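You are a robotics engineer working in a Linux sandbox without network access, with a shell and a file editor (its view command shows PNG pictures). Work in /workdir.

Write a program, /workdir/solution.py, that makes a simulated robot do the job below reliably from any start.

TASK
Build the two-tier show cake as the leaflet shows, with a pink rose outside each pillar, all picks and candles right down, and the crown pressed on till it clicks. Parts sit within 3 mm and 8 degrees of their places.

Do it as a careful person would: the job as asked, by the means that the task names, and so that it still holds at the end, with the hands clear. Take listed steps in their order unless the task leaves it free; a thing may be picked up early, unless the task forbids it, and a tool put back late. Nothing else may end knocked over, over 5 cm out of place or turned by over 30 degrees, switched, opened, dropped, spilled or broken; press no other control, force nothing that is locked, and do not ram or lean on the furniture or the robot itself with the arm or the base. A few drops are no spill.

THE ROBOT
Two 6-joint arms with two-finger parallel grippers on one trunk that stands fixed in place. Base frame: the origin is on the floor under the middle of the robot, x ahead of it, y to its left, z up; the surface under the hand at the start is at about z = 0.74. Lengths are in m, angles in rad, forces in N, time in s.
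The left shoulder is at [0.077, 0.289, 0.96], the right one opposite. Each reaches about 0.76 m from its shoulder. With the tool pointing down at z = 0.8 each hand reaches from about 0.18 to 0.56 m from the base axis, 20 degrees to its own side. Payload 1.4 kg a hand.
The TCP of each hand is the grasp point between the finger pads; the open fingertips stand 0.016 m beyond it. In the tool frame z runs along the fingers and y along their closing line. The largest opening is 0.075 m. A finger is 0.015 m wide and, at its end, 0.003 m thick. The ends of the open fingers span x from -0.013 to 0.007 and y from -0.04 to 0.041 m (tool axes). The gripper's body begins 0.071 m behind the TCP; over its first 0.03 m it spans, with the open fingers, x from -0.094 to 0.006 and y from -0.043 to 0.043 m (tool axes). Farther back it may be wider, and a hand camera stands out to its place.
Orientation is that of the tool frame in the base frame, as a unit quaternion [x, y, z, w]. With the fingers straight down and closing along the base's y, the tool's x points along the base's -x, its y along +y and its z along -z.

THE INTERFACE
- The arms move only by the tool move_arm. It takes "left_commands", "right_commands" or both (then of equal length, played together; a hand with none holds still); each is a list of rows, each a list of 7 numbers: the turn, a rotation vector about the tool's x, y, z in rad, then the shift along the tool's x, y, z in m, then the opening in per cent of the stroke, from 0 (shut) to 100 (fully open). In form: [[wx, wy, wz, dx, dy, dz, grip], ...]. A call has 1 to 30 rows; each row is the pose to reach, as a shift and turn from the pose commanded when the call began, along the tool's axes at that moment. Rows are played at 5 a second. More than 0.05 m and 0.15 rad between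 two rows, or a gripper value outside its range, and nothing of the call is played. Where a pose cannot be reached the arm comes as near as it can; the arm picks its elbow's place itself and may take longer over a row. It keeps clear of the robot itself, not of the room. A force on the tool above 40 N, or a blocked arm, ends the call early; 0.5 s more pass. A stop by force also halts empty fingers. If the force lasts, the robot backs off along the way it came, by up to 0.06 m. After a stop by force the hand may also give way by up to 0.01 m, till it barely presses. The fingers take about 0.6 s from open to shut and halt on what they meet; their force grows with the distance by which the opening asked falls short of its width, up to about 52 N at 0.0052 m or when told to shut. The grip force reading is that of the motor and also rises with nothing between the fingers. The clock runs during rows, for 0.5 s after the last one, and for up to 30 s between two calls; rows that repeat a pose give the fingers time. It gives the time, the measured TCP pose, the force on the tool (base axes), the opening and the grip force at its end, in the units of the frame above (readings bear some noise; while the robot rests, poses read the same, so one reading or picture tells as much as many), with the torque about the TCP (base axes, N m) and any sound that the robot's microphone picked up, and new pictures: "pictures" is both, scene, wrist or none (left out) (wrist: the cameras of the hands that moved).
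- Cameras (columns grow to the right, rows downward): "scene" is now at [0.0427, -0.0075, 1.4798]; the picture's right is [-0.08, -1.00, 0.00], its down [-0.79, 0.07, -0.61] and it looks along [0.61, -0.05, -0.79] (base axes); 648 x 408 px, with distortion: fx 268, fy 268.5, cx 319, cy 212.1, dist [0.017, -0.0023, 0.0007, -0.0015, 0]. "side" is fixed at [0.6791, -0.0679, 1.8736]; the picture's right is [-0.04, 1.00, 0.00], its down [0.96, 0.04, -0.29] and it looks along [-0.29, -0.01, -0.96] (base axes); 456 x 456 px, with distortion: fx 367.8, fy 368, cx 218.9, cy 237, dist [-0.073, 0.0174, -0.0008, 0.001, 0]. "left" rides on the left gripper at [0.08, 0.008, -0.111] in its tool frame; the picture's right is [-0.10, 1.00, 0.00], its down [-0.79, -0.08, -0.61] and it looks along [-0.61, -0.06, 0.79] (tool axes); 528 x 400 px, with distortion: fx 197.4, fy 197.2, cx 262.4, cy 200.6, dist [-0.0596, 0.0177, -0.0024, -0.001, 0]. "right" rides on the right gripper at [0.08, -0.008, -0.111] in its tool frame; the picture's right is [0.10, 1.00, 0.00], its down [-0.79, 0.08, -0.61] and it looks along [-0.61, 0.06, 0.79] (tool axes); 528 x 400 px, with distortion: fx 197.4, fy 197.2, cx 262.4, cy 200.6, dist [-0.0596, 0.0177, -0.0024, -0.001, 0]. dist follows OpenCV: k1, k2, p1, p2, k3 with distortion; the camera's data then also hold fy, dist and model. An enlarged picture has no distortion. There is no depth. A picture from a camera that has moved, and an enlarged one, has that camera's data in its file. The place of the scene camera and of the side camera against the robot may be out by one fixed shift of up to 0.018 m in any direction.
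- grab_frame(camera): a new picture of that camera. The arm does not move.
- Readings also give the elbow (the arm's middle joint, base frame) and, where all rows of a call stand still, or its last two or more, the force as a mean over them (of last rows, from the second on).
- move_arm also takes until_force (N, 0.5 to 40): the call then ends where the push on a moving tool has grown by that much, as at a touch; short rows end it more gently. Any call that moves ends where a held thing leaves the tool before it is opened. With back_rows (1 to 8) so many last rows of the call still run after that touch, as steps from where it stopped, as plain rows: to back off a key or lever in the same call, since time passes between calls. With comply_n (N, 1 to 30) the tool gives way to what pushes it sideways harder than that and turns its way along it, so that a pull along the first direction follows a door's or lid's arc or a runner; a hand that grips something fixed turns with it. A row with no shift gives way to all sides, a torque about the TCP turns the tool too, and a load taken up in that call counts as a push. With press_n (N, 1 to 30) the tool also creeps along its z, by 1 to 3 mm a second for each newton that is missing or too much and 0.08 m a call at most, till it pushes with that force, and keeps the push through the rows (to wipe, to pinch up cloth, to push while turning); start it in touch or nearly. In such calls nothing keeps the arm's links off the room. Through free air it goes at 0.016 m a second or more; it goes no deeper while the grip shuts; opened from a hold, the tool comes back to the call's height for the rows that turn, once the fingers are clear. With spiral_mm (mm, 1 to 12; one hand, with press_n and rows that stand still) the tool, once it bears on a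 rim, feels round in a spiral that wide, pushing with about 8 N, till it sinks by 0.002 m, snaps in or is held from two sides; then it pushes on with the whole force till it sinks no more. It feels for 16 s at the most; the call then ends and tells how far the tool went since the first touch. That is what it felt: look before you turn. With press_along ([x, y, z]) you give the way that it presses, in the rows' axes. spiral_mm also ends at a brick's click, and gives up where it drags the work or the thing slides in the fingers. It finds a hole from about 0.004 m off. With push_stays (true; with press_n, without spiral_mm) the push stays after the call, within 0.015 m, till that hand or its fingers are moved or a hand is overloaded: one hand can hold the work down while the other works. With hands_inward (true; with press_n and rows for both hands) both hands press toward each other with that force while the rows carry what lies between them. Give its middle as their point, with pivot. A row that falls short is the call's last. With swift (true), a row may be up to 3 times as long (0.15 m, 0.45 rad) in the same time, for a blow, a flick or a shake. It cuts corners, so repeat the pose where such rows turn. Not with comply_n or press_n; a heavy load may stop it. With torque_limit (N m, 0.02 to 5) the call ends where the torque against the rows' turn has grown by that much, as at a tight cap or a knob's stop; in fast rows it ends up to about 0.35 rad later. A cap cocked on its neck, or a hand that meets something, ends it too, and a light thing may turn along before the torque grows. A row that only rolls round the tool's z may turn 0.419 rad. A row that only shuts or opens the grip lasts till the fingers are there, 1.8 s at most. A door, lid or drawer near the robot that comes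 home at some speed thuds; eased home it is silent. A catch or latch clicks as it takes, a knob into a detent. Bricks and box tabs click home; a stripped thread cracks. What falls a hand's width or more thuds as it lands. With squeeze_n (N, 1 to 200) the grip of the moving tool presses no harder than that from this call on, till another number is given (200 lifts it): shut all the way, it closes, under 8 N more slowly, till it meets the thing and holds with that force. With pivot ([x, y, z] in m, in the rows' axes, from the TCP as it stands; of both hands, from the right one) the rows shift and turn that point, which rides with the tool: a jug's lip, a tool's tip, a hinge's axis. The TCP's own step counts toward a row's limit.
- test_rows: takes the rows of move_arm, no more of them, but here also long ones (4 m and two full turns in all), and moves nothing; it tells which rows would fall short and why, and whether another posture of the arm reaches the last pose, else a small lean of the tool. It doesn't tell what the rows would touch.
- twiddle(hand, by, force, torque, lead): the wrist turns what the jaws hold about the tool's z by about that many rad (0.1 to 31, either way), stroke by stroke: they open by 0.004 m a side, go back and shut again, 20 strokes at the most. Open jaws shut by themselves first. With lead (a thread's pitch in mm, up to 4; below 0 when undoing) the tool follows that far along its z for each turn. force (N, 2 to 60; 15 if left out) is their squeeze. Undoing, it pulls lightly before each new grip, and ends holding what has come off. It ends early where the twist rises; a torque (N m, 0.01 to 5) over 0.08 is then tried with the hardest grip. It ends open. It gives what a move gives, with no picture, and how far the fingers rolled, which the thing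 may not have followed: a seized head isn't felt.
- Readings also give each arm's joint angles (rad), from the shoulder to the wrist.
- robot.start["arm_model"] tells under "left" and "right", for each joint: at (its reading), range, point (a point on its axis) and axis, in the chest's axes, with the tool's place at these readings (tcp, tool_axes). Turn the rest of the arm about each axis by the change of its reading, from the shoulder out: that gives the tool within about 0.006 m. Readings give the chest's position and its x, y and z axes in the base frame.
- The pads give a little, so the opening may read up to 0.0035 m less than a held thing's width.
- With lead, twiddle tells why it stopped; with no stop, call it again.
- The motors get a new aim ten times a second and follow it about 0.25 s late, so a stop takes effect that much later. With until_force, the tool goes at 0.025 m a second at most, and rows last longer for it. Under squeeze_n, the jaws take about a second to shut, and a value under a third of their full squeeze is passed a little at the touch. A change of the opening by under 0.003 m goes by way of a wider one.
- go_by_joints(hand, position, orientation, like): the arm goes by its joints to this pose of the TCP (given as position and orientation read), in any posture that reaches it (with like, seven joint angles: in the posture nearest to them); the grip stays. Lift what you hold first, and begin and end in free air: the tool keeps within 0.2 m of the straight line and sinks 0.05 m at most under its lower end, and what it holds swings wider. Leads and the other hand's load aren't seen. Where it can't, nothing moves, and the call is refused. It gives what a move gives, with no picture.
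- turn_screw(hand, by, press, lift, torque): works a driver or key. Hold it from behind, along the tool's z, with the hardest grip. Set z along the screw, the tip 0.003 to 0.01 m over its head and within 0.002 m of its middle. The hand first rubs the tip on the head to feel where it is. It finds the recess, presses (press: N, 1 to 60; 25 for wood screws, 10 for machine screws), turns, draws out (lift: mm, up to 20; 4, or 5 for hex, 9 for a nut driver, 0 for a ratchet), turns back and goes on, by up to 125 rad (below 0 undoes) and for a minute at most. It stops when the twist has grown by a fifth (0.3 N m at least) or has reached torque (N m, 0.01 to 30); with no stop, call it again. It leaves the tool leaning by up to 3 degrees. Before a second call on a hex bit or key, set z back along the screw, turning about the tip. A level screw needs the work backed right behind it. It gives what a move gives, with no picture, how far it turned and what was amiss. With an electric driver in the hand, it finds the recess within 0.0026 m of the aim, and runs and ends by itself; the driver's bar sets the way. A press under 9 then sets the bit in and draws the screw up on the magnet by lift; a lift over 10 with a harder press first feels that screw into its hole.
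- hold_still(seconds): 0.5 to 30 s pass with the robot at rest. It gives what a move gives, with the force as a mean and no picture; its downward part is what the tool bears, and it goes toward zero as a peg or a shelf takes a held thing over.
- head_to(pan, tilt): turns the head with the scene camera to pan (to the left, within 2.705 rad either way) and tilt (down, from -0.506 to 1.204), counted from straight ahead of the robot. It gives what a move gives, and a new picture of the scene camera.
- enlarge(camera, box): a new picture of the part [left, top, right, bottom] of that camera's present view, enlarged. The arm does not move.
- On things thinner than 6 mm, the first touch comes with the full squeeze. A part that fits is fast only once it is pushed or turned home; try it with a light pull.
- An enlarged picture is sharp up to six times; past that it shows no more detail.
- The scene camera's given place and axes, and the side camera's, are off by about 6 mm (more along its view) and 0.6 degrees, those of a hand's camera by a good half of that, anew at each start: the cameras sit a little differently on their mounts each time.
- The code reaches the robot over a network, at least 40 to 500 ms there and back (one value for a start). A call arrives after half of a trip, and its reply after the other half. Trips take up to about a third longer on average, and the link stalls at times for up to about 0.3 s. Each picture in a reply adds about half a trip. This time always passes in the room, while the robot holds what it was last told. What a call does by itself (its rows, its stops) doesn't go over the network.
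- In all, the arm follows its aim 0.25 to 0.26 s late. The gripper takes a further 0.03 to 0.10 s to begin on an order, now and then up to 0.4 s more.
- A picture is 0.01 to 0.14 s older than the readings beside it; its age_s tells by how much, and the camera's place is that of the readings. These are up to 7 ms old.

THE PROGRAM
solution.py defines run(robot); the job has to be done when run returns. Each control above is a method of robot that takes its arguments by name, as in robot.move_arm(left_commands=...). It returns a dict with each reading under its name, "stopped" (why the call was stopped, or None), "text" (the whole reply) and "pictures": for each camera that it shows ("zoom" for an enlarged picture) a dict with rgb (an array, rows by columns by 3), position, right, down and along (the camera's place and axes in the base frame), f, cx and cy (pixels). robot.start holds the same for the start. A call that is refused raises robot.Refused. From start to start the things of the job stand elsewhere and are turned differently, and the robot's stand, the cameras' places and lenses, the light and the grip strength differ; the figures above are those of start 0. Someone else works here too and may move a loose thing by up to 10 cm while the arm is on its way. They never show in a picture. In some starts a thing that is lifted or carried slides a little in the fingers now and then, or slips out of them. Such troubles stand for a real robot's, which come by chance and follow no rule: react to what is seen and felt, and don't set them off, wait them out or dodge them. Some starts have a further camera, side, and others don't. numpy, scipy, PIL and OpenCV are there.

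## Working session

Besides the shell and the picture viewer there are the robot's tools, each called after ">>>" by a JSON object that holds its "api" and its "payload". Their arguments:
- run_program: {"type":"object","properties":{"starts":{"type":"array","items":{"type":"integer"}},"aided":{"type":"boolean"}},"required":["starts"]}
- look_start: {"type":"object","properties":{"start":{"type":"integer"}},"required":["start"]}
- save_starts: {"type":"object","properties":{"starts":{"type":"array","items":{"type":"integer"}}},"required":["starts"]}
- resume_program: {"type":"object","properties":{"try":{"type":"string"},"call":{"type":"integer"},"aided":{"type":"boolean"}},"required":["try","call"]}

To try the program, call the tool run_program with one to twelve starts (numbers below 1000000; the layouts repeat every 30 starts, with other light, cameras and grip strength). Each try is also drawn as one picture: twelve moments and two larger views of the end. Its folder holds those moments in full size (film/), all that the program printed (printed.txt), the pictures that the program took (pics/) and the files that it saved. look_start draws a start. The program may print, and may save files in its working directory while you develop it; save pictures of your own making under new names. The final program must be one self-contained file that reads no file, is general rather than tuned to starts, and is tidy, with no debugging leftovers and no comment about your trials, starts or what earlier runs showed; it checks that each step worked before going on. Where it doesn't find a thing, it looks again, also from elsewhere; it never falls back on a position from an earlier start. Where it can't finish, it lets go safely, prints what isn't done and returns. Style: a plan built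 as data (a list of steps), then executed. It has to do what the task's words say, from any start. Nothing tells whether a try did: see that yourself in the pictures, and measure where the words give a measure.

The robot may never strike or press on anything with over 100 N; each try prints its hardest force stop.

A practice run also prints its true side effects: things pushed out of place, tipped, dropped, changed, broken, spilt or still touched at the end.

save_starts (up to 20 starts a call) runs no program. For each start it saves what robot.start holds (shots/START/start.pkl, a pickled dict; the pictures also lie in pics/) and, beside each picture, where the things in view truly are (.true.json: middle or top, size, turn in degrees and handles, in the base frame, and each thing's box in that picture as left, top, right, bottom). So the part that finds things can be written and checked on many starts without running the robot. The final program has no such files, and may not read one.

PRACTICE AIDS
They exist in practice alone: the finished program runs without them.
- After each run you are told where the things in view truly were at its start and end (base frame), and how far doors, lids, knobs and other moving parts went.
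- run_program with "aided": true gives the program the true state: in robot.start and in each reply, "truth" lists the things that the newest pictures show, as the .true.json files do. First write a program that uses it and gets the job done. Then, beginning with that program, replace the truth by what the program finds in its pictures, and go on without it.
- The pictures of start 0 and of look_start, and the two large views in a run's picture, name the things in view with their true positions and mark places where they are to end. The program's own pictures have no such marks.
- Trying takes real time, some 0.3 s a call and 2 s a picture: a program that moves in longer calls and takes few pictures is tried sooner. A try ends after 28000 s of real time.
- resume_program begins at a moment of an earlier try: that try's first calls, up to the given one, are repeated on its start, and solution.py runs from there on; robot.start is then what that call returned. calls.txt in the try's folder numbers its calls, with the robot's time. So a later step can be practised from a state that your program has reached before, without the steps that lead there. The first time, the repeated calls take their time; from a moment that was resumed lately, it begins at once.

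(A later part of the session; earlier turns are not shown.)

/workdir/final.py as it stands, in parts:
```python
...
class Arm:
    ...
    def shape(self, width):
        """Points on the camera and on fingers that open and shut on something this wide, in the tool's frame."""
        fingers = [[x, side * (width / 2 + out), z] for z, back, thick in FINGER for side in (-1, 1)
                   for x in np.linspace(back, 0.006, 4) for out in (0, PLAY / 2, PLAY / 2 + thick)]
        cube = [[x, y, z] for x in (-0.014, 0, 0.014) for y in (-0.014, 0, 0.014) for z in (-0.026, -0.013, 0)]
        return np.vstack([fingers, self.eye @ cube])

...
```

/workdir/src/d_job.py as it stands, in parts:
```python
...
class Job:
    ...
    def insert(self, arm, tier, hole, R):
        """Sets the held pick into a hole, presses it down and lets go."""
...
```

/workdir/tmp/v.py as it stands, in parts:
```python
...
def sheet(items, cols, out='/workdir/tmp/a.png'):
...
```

>>> {"api": "run_program", "payload": {"starts": [96,97,98,99,100,101,102,103,104,105,106,107]}}

```text
start 96: the program ran to its end; ended at 1153 s after 705 calls; force stops 0; side effects: none; picture: runs/037_start96/film.png
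truly, at the start (base frame, m): lower cake tier middle [0.533, 0.004, 0.773], turned -87.0 degrees; pink sugar rose middle [0.369, 0.315, 0.774], turned -91.0 degrees; yellow sugar rose middle [0.368, 0.257, 0.774], turned -91.0 degrees; yellow sugar rose middle [0.367, 0.199, 0.774], turned -91.0 degrees; pink sugar rose middle [0.427, 0.314, 0.774], turned -91.0 degrees; yellow sugar rose middle [0.426, 0.256, 0.774], turned -91.0 degrees; yellow sugar rose middle [0.425, 0.198, 0.774], turned -91.0 degrees; pink sugar rose middle [0.485, 0.313, 0.774], turned -91.0 degrees; yellow sugar rose middle [0.484, 0.255, 0.774], turned -91.0 degrees; yellow sugar rose middle [0.483, 0.197, 0.774], turned -91.0 degrees; cake pillar middle [0.543, 0.312, 0.785], turned -91.0 degrees; cake pillar middle [0.542, 0.254, 0.785], turned -91.0 degrees; cake pillar middle [0.541, 0.196, 0.785], turned -91.0 degrees; upper cake tier middle [0.492, -0.302, 0.804], turned -76.0 degrees; blue cake candle middle [0.321, -0.276, 0.778], turned -76.0 degrees; blue cake candle middle [0.332, -0.319, 0.778], turned -76.0 degrees
truly, at the end (base frame, m): lower cake tier middle [0.533, 0.004, 0.773], turned -86.0 degrees; pink sugar rose middle [0.487, 0.075, 0.804], turned -130.0 degrees; yellow sugar rose middle [0.602, -0.046, 0.804], turned -105.0 degrees; yellow sugar rose middle [0.554, -0.079, 0.804], turned -101.0 degrees; pink sugar rose middle [0.496, -0.072, 0.804], turned -93.0 degrees; yellow sugar rose middle [0.452, 0.028, 0.804], turned -119.0 degrees; yellow sugar rose middle [0.456, -0.03, 0.804], turned -115.0 degrees; pink sugar rose middle [0.618, 0.01, 0.804], turned -90.0 degrees; yellow sugar rose middle [0.543, 0.088, 0.804], turned -88.0 degrees; yellow sugar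 rose middle [0.595, 0.062, 0.804], turned -80.0 degrees; cake pillar middle [0.51, 0.04, 0.815], turned -103.0 degrees; cake pillar middle [0.515, -0.033, 0.815], turned -103.0 degrees; cake pillar middle [0.576, 0.007, 0.815], turned -88.0 degrees; upper cake tier middle [0.534, 0.005, 0.9], turned -87.0 degrees; blue cake candle middle [0.567, 0.027, 0.91], turned -57.0 degrees; blue cake candle middle [0.501, -0.016, 0.91], turned -39.0 degrees
The cake is built.

start 97: the program ran to its end; ended at 1001 s after 731 calls; force stops 0; side effects: none; picture: runs/037_start97/film.png
truly, at the start (base frame, m): lower cake tier middle [0.542, 0.012, 0.773], turned -90.0 degrees; pink sugar rose middle [0.355, 0.318, 0.774], turned -88.0 degrees; yellow sugar rose middle [0.357, 0.26, 0.774], turned -88.0 degrees; yellow sugar rose middle [0.359, 0.202, 0.774], turned -88.0 degrees; pink sugar rose middle [0.413, 0.32, 0.774], turned -88.0 degrees; yellow sugar rose middle [0.415, 0.262, 0.774], turned -88.0 degrees; yellow sugar rose middle [0.417, 0.204, 0.774], turned -88.0 degrees; pink sugar rose middle [0.471, 0.322, 0.774], turned -88.0 degrees; yellow sugar rose middle [0.473, 0.264, 0.774], turned -88.0 degrees; yellow sugar rose middle [0.475, 0.206, 0.774], turned -88.0 degrees; cake pillar middle [0.529, 0.324, 0.785], turned -88.0 degrees; cake pillar middle [0.531, 0.266, 0.785], turned -88.0 degrees; cake pillar middle [0.533, 0.208, 0.785], turned -88.0 degrees; upper cake tier middle [0.547, -0.35, 0.804], turned -108.0 degrees; blue cake candle middle [0.416, -0.238, 0.778], turned -108.0 degrees; blue cake candle middle [0.403, -0.28, 0.778], turned -108.0 degrees
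truly, at the end (base frame, m): lower cake tier middle [0.543, 0.012, 0.773], turned -90.0 degrees; pink sugar rose middle [0.5, 0.085, 0.804], turned -117.0 degrees; yellow sugar rose middle [0.463, 0.041, 0.804], turned -110.0 degrees; yellow sugar rose middle [0.608, -0.043, 0.804], turned -122.0 degrees; pink sugar rose middle [0.501, -0.062, 0.804], turned -81.0 degrees; yellow sugar rose middle [0.463, -0.018, 0.804], turned -102.0 degrees; yellow sugar rose middle [0.558, -0.072, 0.804], turned -112.0 degrees; pink sugar rose middle [0.628, 0.012, 0.804], turned -98.0 degrees; yellow sugar rose middle [0.557, 0.095, 0.804], turned -85.0 degrees; yellow sugar rose middle [0.608, 0.066, 0.804], turned -98.0 degrees; cake pillar middle [0.522, 0.048, 0.815], turned -100.0 degrees; cake pillar middle [0.522, -0.024, 0.815], turned -100.0 degrees; cake pillar middle [0.585, 0.011, 0.815], turned -92.0 degrees; upper cake tier middle [0.543, 0.012, 0.9], turned -90.0 degrees; blue cake candle middle [0.578, 0.032, 0.91], turned -96.0 degrees; blue cake candle middle [0.543, -0.029, 0.91], turned -83.0 degrees
The cake is built.

start 98: the program ran to its end; ended at 990 s after 681 calls; force stops 0; side effects: none; picture: runs/037_start98/film.png
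truly, at the start (base frame, m): lower cake tier middle [0.502, -0.019, 0.773], turned -95.0 degrees; pink sugar rose middle [0.368, 0.327, 0.774], turned -94.0 degrees; yellow sugar rose middle [0.364, 0.269, 0.774], turned -94.0 degrees; yellow sugar rose middle [0.36, 0.211, 0.774], turned -94.0 degrees; pink sugar rose middle [0.426, 0.323, 0.774], turned -94.0 degrees; yellow sugar rose middle [0.422, 0.265, 0.774], turned -94.0 degrees; yellow sugar rose middle [0.418, 0.207, 0.774], turned -94.0 degrees; pink sugar rose middle [0.484, 0.319, 0.774], turned -94.0 degrees; yellow sugar rose middle [0.48, 0.261, 0.774], turned -94.0 degrees; yellow sugar rose middle [0.476, 0.204, 0.774], turned -94.0 degrees; cake pillar middle [0.542, 0.315, 0.785], turned -94.0 degrees; cake pillar middle [0.538, 0.257, 0.785], turned -94.0 degrees; cake pillar middle [0.534, 0.2, 0.785], turned -94.0 degrees; upper cake tier middle [0.521, -0.326, 0.804], turned -83.0 degrees; blue cake candle middle [0.355, -0.279, 0.778], turned -83.0 degrees; blue cake candle middle [0.36, -0.323, 0.778], turned -83.0 degrees
truly, at the end (base frame, m): lower cake tier middle [0.502, -0.019, 0.773], turned -95.0 degrees; pink sugar rose middle [0.467, 0.057, 0.804], turned -129.0 degrees; yellow sugar rose middle [0.562, -0.08, 0.804], turned -125.0 degrees; yellow sugar rose middle [0.51, -0.104, 0.804], turned -110.0 degrees; pink sugar rose middle [0.453, -0.089, 0.804], turned -162.0 degrees; yellow sugar rose middle [0.426, 0.017, 0.804], turned -126.0 degrees; yellow sugar rose middle [0.42, -0.041, 0.804], turned -122.0 degrees; pink sugar rose middle [0.586, -0.027, 0.804], turned -97.0 degrees; yellow sugar rose middle [0.525, 0.062, 0.804], turned -86.0 degrees; yellow sugar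 rose middle [0.573, 0.029, 0.804], turned -88.0 degrees; cake pillar middle [0.479, -0.054, 0.815], turned -109.0 degrees; cake pillar middle [0.485, 0.019, 0.815], turned -104.0 degrees; cake pillar middle [0.545, -0.023, 0.815], turned -97.0 degrees; upper cake tier middle [0.503, -0.018, 0.9], turned -95.0 degrees; blue cake candle middle [0.467, -0.035, 0.91], turned -52.0 degrees; blue cake candle middle [0.5, -0.058, 0.91], turned -49.0 degrees
The cake is built.

start 99: the program ran to its end; ended at 983 s after 706 calls; force stops 0; side effects: none; picture: runs/037_start99/film.png
truly, at the start (base frame, m): lower cake tier middle [0.511, -0.007, 0.773], turned -104.0 degrees; pink sugar rose middle [0.372, 0.333, 0.774], turned -93.0 degrees; yellow sugar rose middle [0.369, 0.275, 0.774], turned -93.0 degrees; yellow sugar rose middle [0.366, 0.217, 0.774], turned -93.0 degrees; pink sugar rose middle [0.43, 0.33, 0.774], turned -93.0 degrees; yellow sugar rose middle [0.427, 0.272, 0.774], turned -93.0 degrees; yellow sugar rose middle [0.424, 0.214, 0.774], turned -93.0 degrees; pink sugar rose middle [0.488, 0.326, 0.774], turned -93.0 degrees; yellow sugar rose middle [0.485, 0.269, 0.774], turned -93.0 degrees; yellow sugar rose middle [0.481, 0.211, 0.774], turned -93.0 degrees; cake pillar middle [0.546, 0.323, 0.785], turned -93.0 degrees; cake pillar middle [0.543, 0.265, 0.785], turned -93.0 degrees; cake pillar middle [0.539, 0.207, 0.785], turned -93.0 degrees; upper cake tier middle [0.508, -0.288, 0.804], turned -76.0 degrees; blue cake candle middle [0.338, -0.264, 0.778], turned -76.0 degrees; blue cake candle middle [0.349, -0.306, 0.778], turned -76.0 degrees
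truly, at the end (base frame, m): lower cake tier middle [0.512, -0.007, 0.773], turned -104.0 degrees; pink sugar rose middle [0.489, 0.075, 0.804], turned -127.0 degrees; yellow sugar rose middle [0.562, -0.075, 0.804], turned -126.0 degrees; yellow sugar rose middle [0.506, -0.092, 0.804], turned -119.0 degrees; pink sugar rose middle [0.453, -0.068, 0.804], turned -131.0 degrees; yellow sugar rose middle [0.442, 0.04, 0.804], turned -123.0 degrees; yellow sugar rose middle [0.427, -0.016, 0.804], turned -120.0 degrees; pink sugar rose middle [0.595, -0.027, 0.804], turned -108.0 degrees; yellow sugar rose middle [0.547, 0.07, 0.804], turned -94.0 degrees; yellow sugar rose middle [0.588, 0.03, 0.804], turned -159.0 degrees; cake pillar middle [0.483, -0.037, 0.815], turned -105.0 degrees; cake pillar middle [0.501, 0.034, 0.815], turned -95.0 degrees; cake pillar middle [0.553, -0.017, 0.815], turned -90.0 degrees; upper cake tier middle [0.513, -0.006, 0.9], turned 16.0 degrees; blue cake candle middle [0.551, 0.005, 0.91], turned -72.0 degrees; blue cake candle middle [0.522, 0.032, 0.91], turned -57.0 degrees
The cake is built.

start 100: the program ran to its end; ended at 1011 s after 695 calls; force stops 0; side effects: none; picture: runs/037_start100/film.png
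truly, at the start (base frame, m): lower cake tier middle [0.492, -0.006, 0.773], turned -83.0 degrees; pink sugar rose middle [0.36, 0.324, 0.774], turned -84.0 degrees; yellow sugar rose middle [0.366, 0.266, 0.774], turned -84.0 degrees; yellow sugar rose middle [0.372, 0.208, 0.774], turned -84.0 degrees; pink sugar rose middle [0.417, 0.33, 0.774], turned -84.0 degrees; yellow sugar rose middle [0.423, 0.272, 0.774], turned -84.0 degrees; yellow sugar rose middle [0.429, 0.214, 0.774], turned -84.0 degrees; pink sugar rose middle [0.475, 0.336, 0.774], turned -84.0 degrees; yellow sugar rose middle [0.481, 0.278, 0.774], turned -84.0 degrees; yellow sugar rose middle [0.487, 0.22, 0.774], turned -84.0 degrees; cake pillar middle [0.533, 0.341, 0.785], turned -84.0 degrees; cake pillar middle [0.539, 0.284, 0.785], turned -84.0 degrees; cake pillar middle [0.545, 0.226, 0.785], turned -84.0 degrees; upper cake tier middle [0.505, -0.332, 0.804], turned -85.0 degrees; blue cake candle middle [0.34, -0.282, 0.778], turned -85.0 degrees; blue cake candle middle [0.344, -0.326, 0.778], turned -85.0 degrees
truly, at the end (base frame, m): lower cake tier middle [0.492, -0.006, 0.773], turned -83.0 degrees; pink sugar rose middle [0.441, 0.062, 0.804], turned -122.0 degrees; yellow sugar rose middle [0.564, -0.052, 0.804], turned -103.0 degrees; yellow sugar rose middle [0.517, -0.088, 0.804], turned -148.0 degrees; pink sugar rose middle [0.46, -0.085, 0.804], turned -133.0 degrees; yellow sugar rose middle [0.41, 0.013, 0.804], turned -119.0 degrees; yellow sugar rose middle [0.497, 0.079, 0.804], turned -99.0 degrees; pink sugar rose middle [0.577, 0.005, 0.804], turned -90.0 degrees; yellow sugar rose middle [0.417, -0.045, 0.804], turned -106.0 degrees; yellow sugar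 rose middle [0.55, 0.056, 0.804], turned -81.0 degrees; cake pillar middle [0.467, 0.028, 0.815], turned -105.0 degrees; cake pillar middle [0.476, -0.044, 0.815], turned -101.0 degrees; cake pillar middle [0.534, 0.0, 0.815], turned -88.0 degrees; upper cake tier middle [0.493, -0.005, 0.9], turned -83.0 degrees; blue cake candle middle [0.462, -0.028, 0.91], turned -54.0 degrees; blue cake candle middle [0.456, 0.011, 0.91], turned -41.0 degrees
The cake is built.

start 101: the program ran to its end; ended at 1112 s after 692 calls; force stops 0; side effects: none; picture: runs/037_start101/film.png
truly, at the start (base frame, m): lower cake tier middle [0.474, 0.007, 0.773], turned -83.0 degrees; pink sugar rose middle [0.366, 0.332, 0.774], turned -95.0 degrees; yellow sugar rose middle [0.361, 0.274, 0.774], turned -95.0 degrees; yellow sugar rose middle [0.356, 0.216, 0.774], turned -95.0 degrees; pink sugar rose middle [0.424, 0.327, 0.774], turned -95.0 degrees; yellow sugar rose middle [0.419, 0.269, 0.774], turned -95.0 degrees; yellow sugar rose middle [0.414, 0.211, 0.774], turned -95.0 degrees; pink sugar rose middle [0.481, 0.322, 0.774], turned -95.0 degrees; yellow sugar rose middle [0.476, 0.264, 0.774], turned -95.0 degrees; yellow sugar rose middle [0.471, 0.206, 0.774], turned -95.0 degrees; cake pillar middle [0.539, 0.317, 0.785], turned -95.0 degrees; cake pillar middle [0.534, 0.259, 0.785], turned -95.0 degrees; cake pillar middle [0.529, 0.201, 0.785], turned -95.0 degrees; upper cake tier middle [0.528, -0.295, 0.804], turned -78.0 degrees; blue cake candle middle [0.359, -0.263, 0.778], turned -78.0 degrees; blue cake candle middle [0.368, -0.306, 0.778], turned -78.0 degrees
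truly, at the end (base frame, m): lower cake tier middle [0.474, 0.007, 0.773], turned -83.0 degrees; pink sugar rose middle [0.423, 0.074, 0.804], turned -134.0 degrees; yellow sugar rose middle [0.392, 0.025, 0.804], turned -129.0 degrees; yellow sugar rose middle [0.479, 0.092, 0.804], turned -106.0 degrees; pink sugar rose middle [0.442, -0.072, 0.804], turned 157.0 degrees; yellow sugar rose middle [0.399, -0.032, 0.804], turned -104.0 degrees; yellow sugar rose middle [0.532, 0.07, 0.804], turned -88.0 degrees; pink sugar rose middle [0.558, 0.018, 0.804], turned -87.0 degrees; yellow sugar rose middle [0.5, -0.075, 0.804], turned -141.0 degrees; yellow sugar rose middle [0.546, -0.038, 0.804], turned -147.0 degrees; cake pillar middle [0.459, -0.032, 0.815], turned -156.0 degrees; cake pillar middle [0.449, 0.041, 0.815], turned -105.0 degrees; cake pillar middle [0.517, 0.013, 0.815], turned -96.0 degrees; upper cake tier middle [0.475, 0.008, 0.9], turned -83.0 degrees; blue cake candle middle [0.507, 0.032, 0.91], turned -78.0 degrees; blue cake candle middle [0.444, -0.016, 0.91], turned -40.0 degrees
The cake is built.

start 102: the program ran to its end; ended at 1029 s after 721 calls; force stops 0; side effects: none; picture: runs/037_start102/film.png
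truly, at the start (base frame, m): lower cake tier middle [0.513, -0.002, 0.773], turned -78.0 degrees; pink sugar rose middle [0.373, 0.308, 0.774], turned -90.0 degrees; yellow sugar rose middle [0.373, 0.25, 0.774], turned -90.0 degrees; yellow sugar rose middle [0.373, 0.192, 0.774], turned -90.0 degrees; pink sugar rose middle [0.431, 0.308, 0.774], turned -90.0 degrees; yellow sugar rose middle [0.431, 0.25, 0.774], turned -90.0 degrees; yellow sugar rose middle [0.431, 0.192, 0.774], turned -90.0 degrees; pink sugar rose middle [0.489, 0.308, 0.774], turned -90.0 degrees; yellow sugar rose middle [0.489, 0.25, 0.774], turned -90.0 degrees; yellow sugar rose middle [0.489, 0.192, 0.774], turned -90.0 degrees; cake pillar middle [0.547, 0.308, 0.785], turned -90.0 degrees; cake pillar middle [0.547, 0.25, 0.785], turned -90.0 degrees; cake pillar middle [0.547, 0.192, 0.785], turned -90.0 degrees; upper cake tier middle [0.49, -0.314, 0.804], turned -90.0 degrees; blue cake candle middle [0.331, -0.248, 0.778], turned -90.0 degrees; blue cake candle middle [0.331, -0.292, 0.778], turned -90.0 degrees
truly, at the end (base frame, m): lower cake tier middle [0.513, -0.001, 0.773], turned -78.0 degrees; pink sugar rose middle [0.457, 0.062, 0.804], turned -123.0 degrees; yellow sugar rose middle [0.588, -0.042, 0.804], turned -90.0 degrees; yellow sugar rose middle [0.544, -0.081, 0.804], turned -139.0 degrees; pink sugar rose middle [0.486, -0.082, 0.804], turned -123.0 degrees; yellow sugar rose middle [0.429, 0.011, 0.804], turned -119.0 degrees; yellow sugar rose middle [0.511, 0.083, 0.804], turned -100.0 degrees; pink sugar rose middle [0.596, 0.016, 0.804], turned -89.0 degrees; yellow sugar rose middle [0.44, -0.046, 0.804], turned -105.0 degrees; yellow sugar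 rose middle [0.566, 0.065, 0.804], turned -92.0 degrees; cake pillar middle [0.485, 0.03, 0.815], turned -103.0 degrees; cake pillar middle [0.5, -0.041, 0.815], turned -100.0 degrees; cake pillar middle [0.554, 0.007, 0.815], turned -84.0 degrees; upper cake tier middle [0.514, -0.001, 0.9], turned -79.0 degrees; blue cake candle middle [0.544, 0.025, 0.91], turned -65.0 degrees; blue cake candle middle [0.484, -0.027, 0.91], turned -58.0 degrees
The cake is built.

start 103: the program ran to its end; ended at 961 s after 704 calls; force stops 0; side effects: none; picture: runs/037_start103/film.png
truly, at the start (base frame, m): lower cake tier middle [0.51, 0.012, 0.773], turned -86.0 degrees; pink sugar rose middle [0.363, 0.336, 0.774], turned -90.0 degrees; yellow sugar rose middle [0.363, 0.278, 0.774], turned -90.0 degrees; yellow sugar rose middle [0.363, 0.22, 0.774], turned -90.0 degrees; pink sugar rose middle [0.421, 0.337, 0.774], turned -90.0 degrees; yellow sugar rose middle [0.421, 0.279, 0.774], turned -90.0 degrees; yellow sugar rose middle [0.421, 0.221, 0.774], turned -90.0 degrees; pink sugar rose middle [0.479, 0.337, 0.774], turned -90.0 degrees; yellow sugar rose middle [0.479, 0.279, 0.774], turned -90.0 degrees; yellow sugar rose middle [0.479, 0.221, 0.774], turned -90.0 degrees; cake pillar middle [0.537, 0.337, 0.785], turned -90.0 degrees; cake pillar middle [0.537, 0.279, 0.785], turned -90.0 degrees; cake pillar middle [0.537, 0.221, 0.785], turned -90.0 degrees; upper cake tier middle [0.527, -0.351, 0.804], turned -106.0 degrees; blue cake candle middle [0.392, -0.244, 0.778], turned -106.0 degrees; blue cake candle middle [0.38, -0.286, 0.778], turned -106.0 degrees
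truly, at the end (base frame, m): lower cake tier middle [0.51, 0.012, 0.773], turned -86.0 degrees; pink sugar rose middle [0.463, 0.082, 0.804], turned -127.0 degrees; yellow sugar rose middle [0.579, -0.038, 0.804], turned -110.0 degrees; yellow sugar rose middle [0.531, -0.071, 0.804], turned -103.0 degrees; pink sugar rose middle [0.473, -0.064, 0.804], turned 166.0 degrees; yellow sugar rose middle [0.429, 0.035, 0.804], turned -123.0 degrees; yellow sugar rose middle [0.433, -0.023, 0.804], turned -119.0 degrees; pink sugar rose middle [0.595, 0.018, 0.804], turned -78.0 degrees; yellow sugar rose middle [0.519, 0.096, 0.804], turned -80.0 degrees; yellow sugar rose middle [0.572, 0.071, 0.804], turned -83.0 degrees; cake pillar middle [0.493, -0.026, 0.815], turned -102.0 degrees; cake pillar middle [0.487, 0.047, 0.815], turned -100.0 degrees; cake pillar middle [0.553, 0.015, 0.815], turned -97.0 degrees; upper cake tier middle [0.511, 0.012, 0.9], turned -86.0 degrees; blue cake candle middle [0.544, 0.035, 0.91], turned -93.0 degrees; blue cake candle middle [0.515, -0.027, 0.91], turned -78.0 degrees
The cake is built.

start 104: the program ran to its end; ended at 1028 s after 673 calls; force stops 0; side effects: none; picture: runs/037_start104/film.png
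truly, at the start (base frame, m): lower cake tier middle [0.488, -0.006, 0.773], turned -98.0 degrees; pink sugar rose middle [0.359, 0.309, 0.774], turned -86.0 degrees; yellow sugar rose middle [0.363, 0.251, 0.774], turned -86.0 degrees; yellow sugar rose middle [0.368, 0.193, 0.774], turned -86.0 degrees; pink sugar rose middle [0.417, 0.313, 0.774], turned -86.0 degrees; yellow sugar rose middle [0.421, 0.255, 0.774], turned -86.0 degrees; yellow sugar rose middle [0.425, 0.197, 0.774], turned -86.0 degrees; pink sugar rose middle [0.475, 0.317, 0.774], turned -86.0 degrees; yellow sugar rose middle [0.479, 0.259, 0.774], turned -86.0 degrees; yellow sugar rose middle [0.483, 0.201, 0.774], turned -86.0 degrees; cake pillar middle [0.533, 0.321, 0.785], turned -86.0 degrees; cake pillar middle [0.537, 0.264, 0.785], turned -86.0 degrees; cake pillar middle [0.541, 0.206, 0.785], turned -86.0 degrees; upper cake tier middle [0.49, -0.296, 0.804], turned -97.0 degrees; blue cake candle middle [0.34, -0.21, 0.778], turned -97.0 degrees; blue cake candle middle [0.335, -0.254, 0.778], turned -97.0 degrees
truly, at the end (base frame, m): lower cake tier middle [0.488, -0.006, 0.773], turned -98.0 degrees; pink sugar rose middle [0.456, 0.073, 0.804], turned -118.0 degrees; yellow sugar rose middle [0.413, 0.033, 0.804], turned -114.0 degrees; yellow sugar rose middle [0.405, -0.024, 0.804], turned -109.0 degrees; pink sugar rose middle [0.436, -0.074, 0.804], turned -143.0 degrees; yellow sugar rose middle [0.514, 0.075, 0.804], turned -84.0 degrees; yellow sugar rose middle [0.56, 0.04, 0.804], turned -87.0 degrees; pink sugar rose middle [0.572, -0.017, 0.804], turned -99.0 degrees; yellow sugar rose middle [0.492, -0.091, 0.804], turned -102.0 degrees; yellow sugar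 rose middle [0.546, -0.069, 0.804], turned -160.0 degrees; cake pillar middle [0.472, 0.034, 0.815], turned -105.0 degrees; cake pillar middle [0.463, -0.038, 0.815], turned -101.0 degrees; cake pillar middle [0.53, -0.011, 0.815], turned -89.0 degrees; upper cake tier middle [0.489, -0.004, 0.9], turned -98.0 degrees; blue cake candle middle [0.457, 0.021, 0.91], turned -78.0 degrees; blue cake candle middle [0.483, -0.044, 0.91], turned -74.0 degrees
The cake is built.

start 105: the program ran to its end; ended at 1079 s after 699 calls; force stops 0; side effects: none; picture: runs/037_start105/film.png
truly, at the start (base frame, m): lower cake tier middle [0.507, -0.031, 0.773], turned -91.0 degrees; pink sugar rose middle [0.344, 0.309, 0.774], turned -77.0 degrees; yellow sugar rose middle [0.357, 0.253, 0.774], turned -77.0 degrees; yellow sugar rose middle [0.37, 0.196, 0.774], turned -77.0 degrees; pink sugar rose middle [0.4, 0.322, 0.774], turned -77.0 degrees; yellow sugar rose middle [0.413, 0.266, 0.774], turned -77.0 degrees; yellow sugar rose middle [0.426, 0.209, 0.774], turned -77.0 degrees; pink sugar rose middle [0.457, 0.335, 0.774], turned -77.0 degrees; yellow sugar rose middle [0.47, 0.279, 0.774], turned -77.0 degrees; yellow sugar rose middle [0.483, 0.222, 0.774], turned -77.0 degrees; cake pillar middle [0.513, 0.348, 0.785], turned -77.0 degrees; cake pillar middle [0.526, 0.292, 0.785], turned -77.0 degrees; cake pillar middle [0.539, 0.235, 0.785], turned -77.0 degrees; upper cake tier middle [0.495, -0.29, 0.804], turned -92.0 degrees; blue cake candle middle [0.339, -0.217, 0.778], turned -92.0 degrees; blue cake candle middle [0.337, -0.261, 0.778], turned -92.0 degrees
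truly, at the end (base frame, m): lower cake tier middle [0.507, -0.031, 0.773], turned -91.0 degrees; pink sugar rose middle [0.466, 0.043, 0.804], turned -110.0 degrees; yellow sugar rose middle [0.572, -0.086, 0.804], turned -95.0 degrees; yellow sugar rose middle [0.521, -0.115, 0.804], turned -91.0 degrees; pink sugar rose middle [0.464, -0.104, 0.804], turned -96.0 degrees; yellow sugar rose middle [0.428, -0.001, 0.804], turned -112.0 degrees; yellow sugar rose middle [0.427, -0.059, 0.804], turned -108.0 degrees; pink sugar rose middle [0.592, -0.031, 0.804], turned -94.0 degrees; yellow sugar rose middle [0.523, 0.053, 0.804], turned -93.0 degrees; yellow sugar rose middle [0.573, 0.023, 0.804], turned -95.0 degrees; cake pillar middle [0.487, 0.006, 0.815], turned -98.0 degrees; cake pillar middle [0.486, -0.067, 0.815], turned -99.0 degrees; cake pillar middle [0.55, -0.031, 0.815], turned -94.0 degrees; upper cake tier middle [0.509, -0.03, 0.9], turned -91.0 degrees; blue cake candle middle [0.544, -0.011, 0.91], turned -82.0 degrees; blue cake candle middle [0.509, -0.07, 0.91], turned -73.0 degrees
The cake is built.

start 106: the program ran to its end; ended at 1241 s after 715 calls; force stops 0; side effects: none; picture: runs/037_start106/film.png
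truly, at the start (base frame, m): lower cake tier middle [0.487, -0.007, 0.773], turned -97.0 degrees; pink sugar rose middle [0.352, 0.316, 0.774], turned -88.0 degrees; yellow sugar rose middle [0.354, 0.258, 0.774], turned -88.0 degrees; yellow sugar rose middle [0.356, 0.2, 0.774], turned -88.0 degrees; pink sugar rose middle [0.41, 0.318, 0.774], turned -88.0 degrees; yellow sugar rose middle [0.412, 0.26, 0.774], turned -88.0 degrees; yellow sugar rose middle [0.414, 0.202, 0.774], turned -88.0 degrees; pink sugar rose middle [0.468, 0.32, 0.774], turned -88.0 degrees; yellow sugar rose middle [0.47, 0.262, 0.774], turned -88.0 degrees; yellow sugar rose middle [0.472, 0.204, 0.774], turned -88.0 degrees; cake pillar middle [0.526, 0.322, 0.785], turned -88.0 degrees; cake pillar middle [0.528, 0.264, 0.785], turned -88.0 degrees; cake pillar middle [0.53, 0.206, 0.785], turned -88.0 degrees; upper cake tier middle [0.514, -0.331, 0.804], turned -100.0 degrees; blue cake candle middle [0.369, -0.238, 0.778], turned -100.0 degrees; blue cake candle middle [0.361, -0.281, 0.778], turned -100.0 degrees
truly, at the end (base frame, m): lower cake tier middle [0.427, 0.023, 0.773], turned -98.0 degrees; pink sugar rose middle [0.395, 0.101, 0.804], turned -123.0 degrees; yellow sugar rose middle [0.352, 0.062, 0.804], turned -119.0 degrees; yellow sugar rose middle [0.344, 0.005, 0.804], turned -116.0 degrees; pink sugar rose middle [0.374, -0.044, 0.804], turned -150.0 degrees; yellow sugar rose middle [0.453, 0.103, 0.804], turned -89.0 degrees; yellow sugar rose middle [0.499, 0.067, 0.804], turned -92.0 degrees; pink sugar rose middle [0.511, 0.01, 0.804], turned -104.0 degrees; yellow sugar rose middle [0.429, -0.063, 0.804], turned -148.0 degrees; yellow sugar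 rose middle [0.484, -0.041, 0.804], turned -104.0 degrees; cake pillar middle [0.411, 0.062, 0.815], turned -107.0 degrees; cake pillar middle [0.401, -0.01, 0.815], turned -117.0 degrees; cake pillar middle [0.468, 0.017, 0.815], turned -102.0 degrees; upper cake tier middle [0.428, 0.023, 0.9], turned -98.0 degrees; blue cake candle middle [0.397, 0.048, 0.91], turned -66.0 degrees; blue cake candle middle [0.422, -0.016, 0.91], turned -65.0 degrees
The cake is built.

start 107: the program ran to its end; ended at 986 s after 691 calls; force stops 0; side effects: none; picture: runs/037_start107/film.png
truly, at the start (base frame, m): lower cake tier middle [0.524, -0.029, 0.773], turned -89.0 degrees; pink sugar rose middle [0.365, 0.321, 0.774], turned -93.0 degrees; yellow sugar rose middle [0.362, 0.263, 0.774], turned -93.0 degrees; yellow sugar rose middle [0.359, 0.206, 0.774], turned -93.0 degrees; pink sugar rose middle [0.423, 0.318, 0.774], turned -93.0 degrees; yellow sugar rose middle [0.42, 0.26, 0.774], turned -93.0 degrees; yellow sugar rose middle [0.417, 0.203, 0.774], turned -93.0 degrees; pink sugar rose middle [0.481, 0.315, 0.774], turned -93.0 degrees; yellow sugar rose middle [0.478, 0.257, 0.774], turned -93.0 degrees; yellow sugar rose middle [0.475, 0.2, 0.774], turned -93.0 degrees; cake pillar middle [0.539, 0.312, 0.785], turned -93.0 degrees; cake pillar middle [0.536, 0.254, 0.785], turned -93.0 degrees; cake pillar middle [0.533, 0.197, 0.785], turned -93.0 degrees; upper cake tier middle [0.512, -0.294, 0.804], turned -69.0 degrees; blue cake candle middle [0.34, -0.289, 0.778], turned -69.0 degrees; blue cake candle middle [0.355, -0.33, 0.778], turned -69.0 degrees
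truly, at the end (base frame, m): lower cake tier middle [0.525, -0.029, 0.773], turned -90.0 degrees; pink sugar rose middle [0.482, 0.044, 0.804], turned -129.0 degrees; yellow sugar rose middle [0.446, -0.001, 0.804], turned -124.0 degrees; yellow sugar rose middle [0.591, -0.083, 0.804], turned -120.0 degrees; pink sugar rose middle [0.483, -0.103, 0.804], turned -90.0 degrees; yellow sugar rose middle [0.446, -0.059, 0.804], turned -99.0 degrees; yellow sugar rose middle [0.541, -0.112, 0.804], turned -127.0 degrees; pink sugar rose middle [0.61, -0.028, 0.804], turned -97.0 degrees; yellow sugar rose middle [0.54, 0.055, 0.804], turned -84.0 degrees; yellow sugar rose middle [0.59, 0.026, 0.804], turned -106.0 degrees; cake pillar middle [0.505, -0.065, 0.815], turned -106.0 degrees; cake pillar middle [0.504, 0.007, 0.815], turned -103.0 degrees; cake pillar middle [0.568, -0.029, 0.815], turned -96.0 degrees; upper cake tier middle [0.526, -0.028, 0.9], turned -90.0 degrees; blue cake candle middle [0.561, -0.009, 0.91], turned -55.0 degrees; blue cake candle middle [0.492, -0.048, 0.91], turned -33.0 degrees
The cake is built.
```

```bash
cd /workdir && md5sum solution.py final.py && ls runs | tail -20 && ls runs/037_start106 runs/037_start106/pics | head -80; cat tmp/v.py
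```

```text
36127942b37207ff3aa7d13bef627443  solution.py
36127942b37207ff3aa7d13bef627443  final.py
036_start88
036_start89
036_start90
036_start91
036_start92
036_start93
036_start94
036_start95
037_start100
037_start101
037_start102
037_start103
037_start104
037_start105
037_start106
037_start107
037_start96
037_start97
037_start98
037_start99
runs/037_start106:
calls.txt
film
film.png
pics
printed.txt
solution.py

runs/037_start106/pics:
000_left.json
000_left.png
000_right.json
000_right.png
000_scene.json
000_scene.png
000_side.json
000_side.png
004_scene.json
004_scene.png
005_zoom.json
005_zoom.png
006_scene.json
006_scene.png
007_zoom.json
007_zoom.png
011_zoom.json
011_zoom.png
014_zoom.json
014_zoom.png
015_zoom.json
015_zoom.png
019_scene.json
019_scene.png
020_zoom.json
020_zoom.png
024_zoom.json
024_zoom.png
027_zoom.json
027_zoom.png
028_zoom.json
028_zoom.png
032_zoom.json
032_zoom.png
036_zoom.json
036_zoom.png
040_zoom.json
040_zoom.png
044_zoom.json
044_zoom.png
048_zoom.json
048_zoom.png
051_zoom.json
051_zoom.png
055_zoom.json
055_zoom.png
059_zoom.json
059_zoom.png
062_zoom.json
062_zoom.png
066_scene.json
066_scene.png
067_zoom.json
067_zoom.png
071_zoom.json
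071_zoom.png
074_zoom.json
074_zoom.png
075_zoom.json
075_zoom.png
079_zoom.json
079_zoom.png
083_zoom.json
083_zoom.png
086_zoom.json
086_zoom.png
090_zoom.json
090_zoom.png
093_zoom.json
093_zoom.png
097_zoom.json
"""usage: v.py run pattern cols size [from to]  -> tmp/a.png"""
import sys, pickle, re, glob, numpy as np, cv2
sys.path.insert(0, '/workdir')
from PIL import Image, ImageDraw
import final as F
np.set_printoptions(precision=4, suppress=True, linewidth=200)
PARTS = {p.name: p for p in vars(F).values() if isinstance(p, F.Part)}
def load(run):
    if not run.endswith('.pkl'): run = sorted(glob.glob('/workdir/runs/%s*/log.pkl' % run))[0]
    return pickle.load(open(run, 'rb'))
def view(e):
    v = e['view']
    return F.View(cv2.imdecode(v['png'], 1), v['f'], v['c'], F.Pose(v['p'], v['R']), v['white'])
def draw(v, part, pose, low, img, col, k=1.0):
    o = F.Outline(v, part, pose, low)
    for x, y in (v.project(pose @ o.points) + .5) * k:
        if 0 <= x < img.shape[1] and 0 <= y < img.shape[0]: img[int(y), int(x)] = col
def tile(e, size, marks=True, gain=True):
    v = view(e); k = size / max(v.rgb.shape[:2])
    img = cv2.resize(v.rgb, None, fx=k, fy=k, interpolation=cv2.INTER_AREA if k < 1 else cv2.INTER_CUBIC)
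    if gain: img = np.clip(img * (235 / np.percentile(img, 99.5)), 0, 255).astype(np.uint8)
    lab = ''
    for f in e.get('fits', []) if marks else []:
        if f['part'] in PARTS:
            draw(v, PARTS[f['part']], F.Pose(*f['guess']), f['low'], img, (0, 120, 255), k)
            draw(v, PARTS[f['part']], F.Pose(*f['pose']), f['low'], img, (0, 255, 0), k)
        lab += ' %.2f' % f['share']
    if e['tag'] != 'scene': img = img[::-1, ::-1].copy()
    return lab, img
def sheet(items, cols, out='/workdir/tmp/a.png'):
    ims = []
    for lab, a in items:
        i = Image.fromarray(a); d = ImageDraw.Draw(i); d.rectangle((0, 0, 6 * len(lab) + 3, 12), fill=0); d.text((2, 1), lab, fill=(255, 255, 0)); ims.append(i)
    rows = [ims[k:k + cols] for k in range(0, len(ims), cols)]
    W = Image.new('RGB', (max(sum(i.width + 2 for i in r) for r in rows), sum(max(i.height for i in r) + 2 for r in rows)))
    y = 0
    for r in rows:
        x = 0
        for i in r: W.paste(i, (x, y)); x += i.width + 2
        y += max(i.height for i in r) + 2
    W.save(out)
if __name__ == '__main__':
    a = [x for x in sys.argv if not x.startswith('--')]
    L = load(a[1]); es = [e for e in L if 'view' in e and (re.search(a[2], e['tag']) or str(e['n']) in a[2].split(','))]
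    if len(a) > 5: es = es[int(a[5]):int(a[6]) if len(a) > 6 else None]
    items = []
    for e in es:
        lab, img = tile(e, int(a[4]), '--raw' not in sys.argv)
        items.append(('%d %s%s' % (e['n'], e['tag'], lab), img))
    sheet(items, int(a[3])); print(len(items))
```

View /workdir/runs/037_start106/film.png

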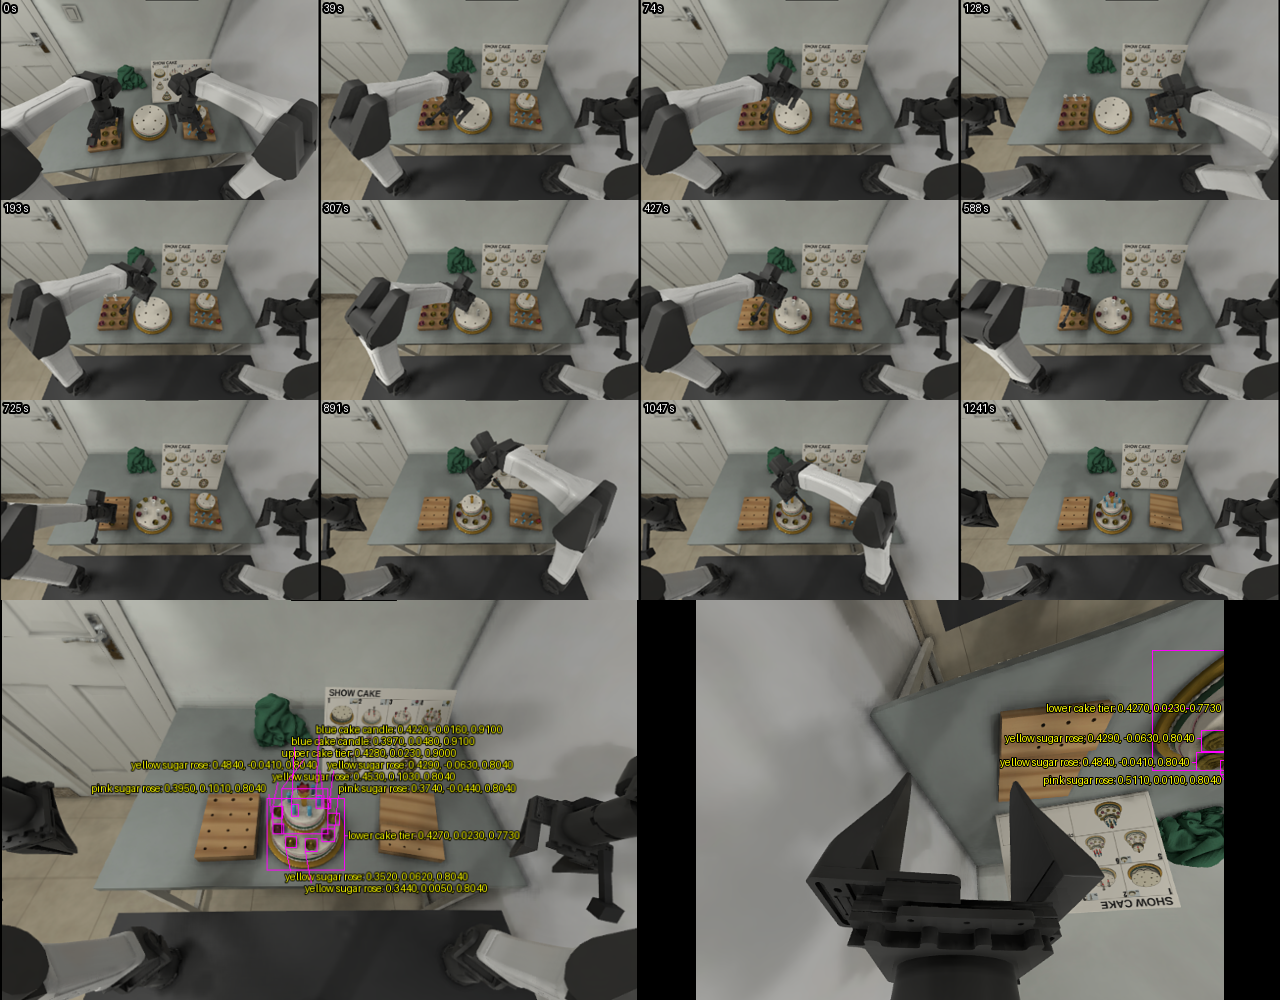

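```bash
cd /workdir && cat runs/037_start106/printed.txt | head -60; cat > tmp/last.py <<'EOF'
import sys, glob, numpy as np, cv2
sys.path.insert(0,'/workdir/tmp')
from v import sheet
from PIL import Image
items=[]
for d in sorted(glob.glob('/workdir/runs/%s_start*'%sys.argv[1]), key=lambda s:int(s.split('start')[-1])):
    z=sorted(glob.glob(d+'/pics/*_zoom.png'), key=lambda s:int(s.split('/')[-1].split('_')[0]))
    if not z: continue
    n=int(sys.argv[2]) if len(sys.argv)>2 else 1
    for p in z[-n:]:
        a=np.array(Image.open(p).convert('RGB'))
        k=int(sys.argv[3]) /max(a.shape[:2]) if len(sys.argv)>3 else 380/max(a.shape[:2])
        a=cv2.resize(a,None,fx=k,fy=k,interpolation=cv2.INTER_AREA)[::-1,::-1].copy()
        items.append((d.split('_')[-1]+' '+p.split('/')[-1],a))
sheet(items,int(sys.argv[4]) if len(sys.argv)>4 else 4)
EOF
python tmp/last.py 037 1 380 4
```

```text
The cake is built.
```

View /workdir/tmp/a.png

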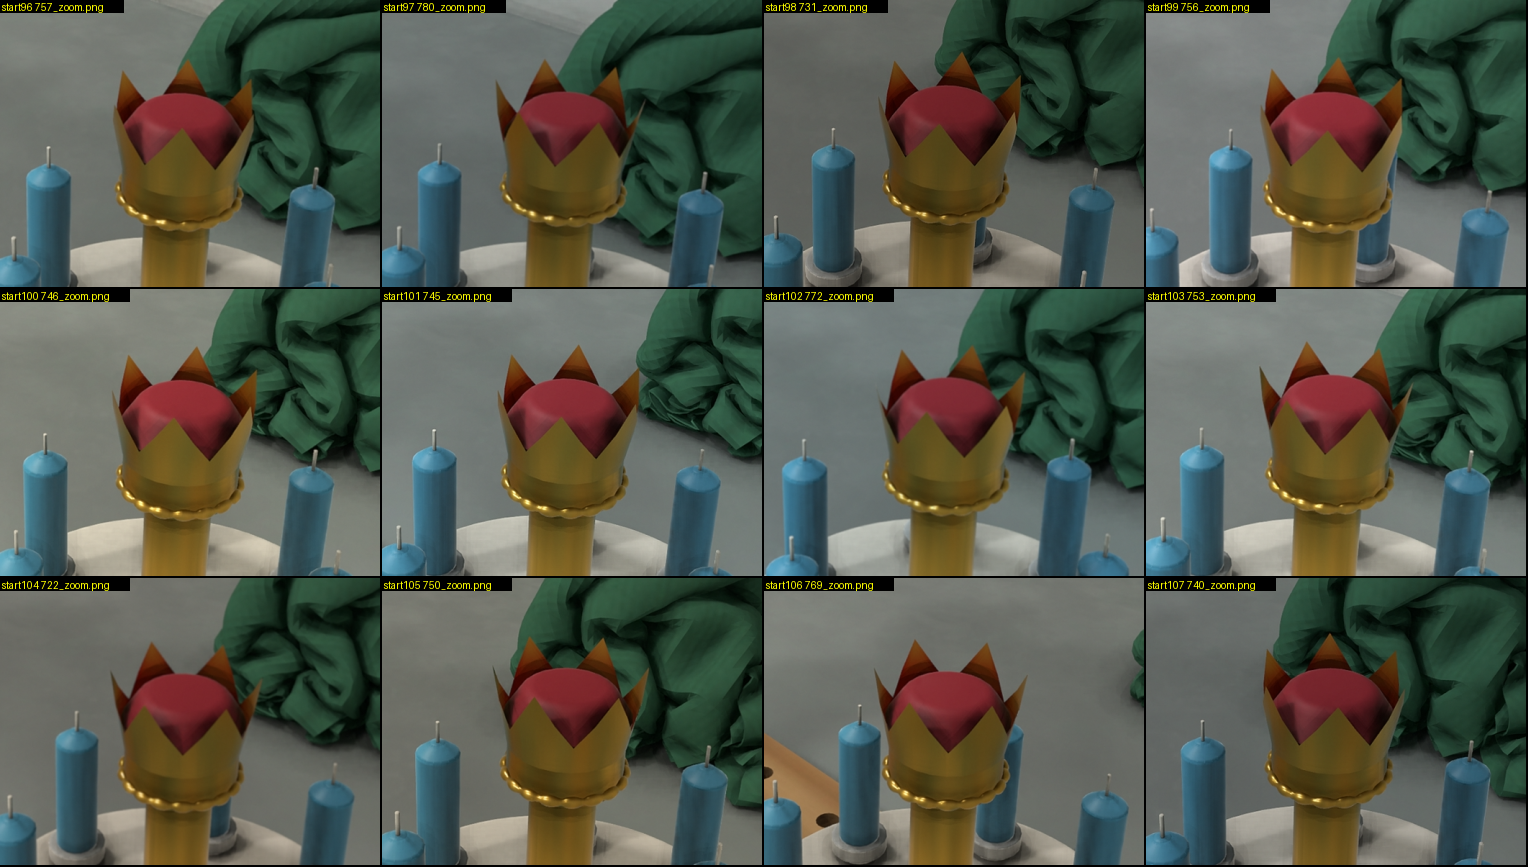

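```bash
cd /workdir && for d in runs/037_start*; do echo -n "$d: "; grep -ci "click" $d/calls.txt; done; tail -30 runs/037_start106/calls.txt | cut -c1-260; ls runs/037_start106/film; python - <<'EOF'
import sys, glob, numpy as np, cv2
sys.path.insert(0,'/workdir/tmp')
from v import sheet
from PIL import Image
items=[]
for d in sorted(glob.glob('/workdir/runs/037_start*'), key=lambda s:int(s.split('start')[-1])):
    z=sorted(glob.glob(d+'/pics/*_zoom.png'), key=lambda s:int(s.split('/')[-1].split('_')[0]))
    p=z[-2]
    a=np.array(Image.open(p).convert('RGB'))
    k=380/max(a.shape[:2])
    a=cv2.resize(a,None,fx=k,fy=k,interpolation=cv2.INTER_AREA)[::-1,::-1].copy()
    items.append((d.split('_')[-1]+' '+p.split('/')[-1],a))
sheet(items,4)
EOF
```

```text
runs/037_start100: 0
runs/037_start101: 0
runs/037_start102: 0
runs/037_start103: 0
runs/037_start104: 0
runs/037_start105: 0
runs/037_start106: 0
runs/037_start107: 0
runs/037_start96: 0
runs/037_start97: 0
runs/037_start98: 0
runs/037_start99: 0
686 1181.3 s enlarge
687 1184.9 s move_arm
688 1185.3 s enlarge
689 1189.2 s move_arm
690 1191.5 s move_arm
691 1192.1 s test_rows
692 1197.8 s move_arm
693 1198.3 s enlarge
694 1200.9 s move_arm
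695 1201.3 s enlarge
696 1201.9 s enlarge
697 1204.0 s move_arm
698 1204.3 s enlarge
699 1207.9 s move_arm
700 1208.3 s enlarge
701 1211.5 s move_arm
702 1212.0 s enlarge
703 1215.2 s move_arm
704 1215.6 s enlarge
705 1219.5 s move_arm
706 1220.8 s move_arm
707 1222.8 s move_arm
708 1225.0 s move_arm
709 1228.2 s move_arm
710 1228.5 s enlarge
711 1229.1 s enlarge
712 1230.0 s enlarge
713 1233.6 s move_arm
714 1235.5 s move_arm
715 1240.9 s move_arm
00_0s.png
01_39s.png
02_74s.png
03_128s.png
04_193s.png
05_307s.png
06_427s.png
07_588s.png
08_725s.png
09_891s.png
10_1047s.png
11_1241s.png
```

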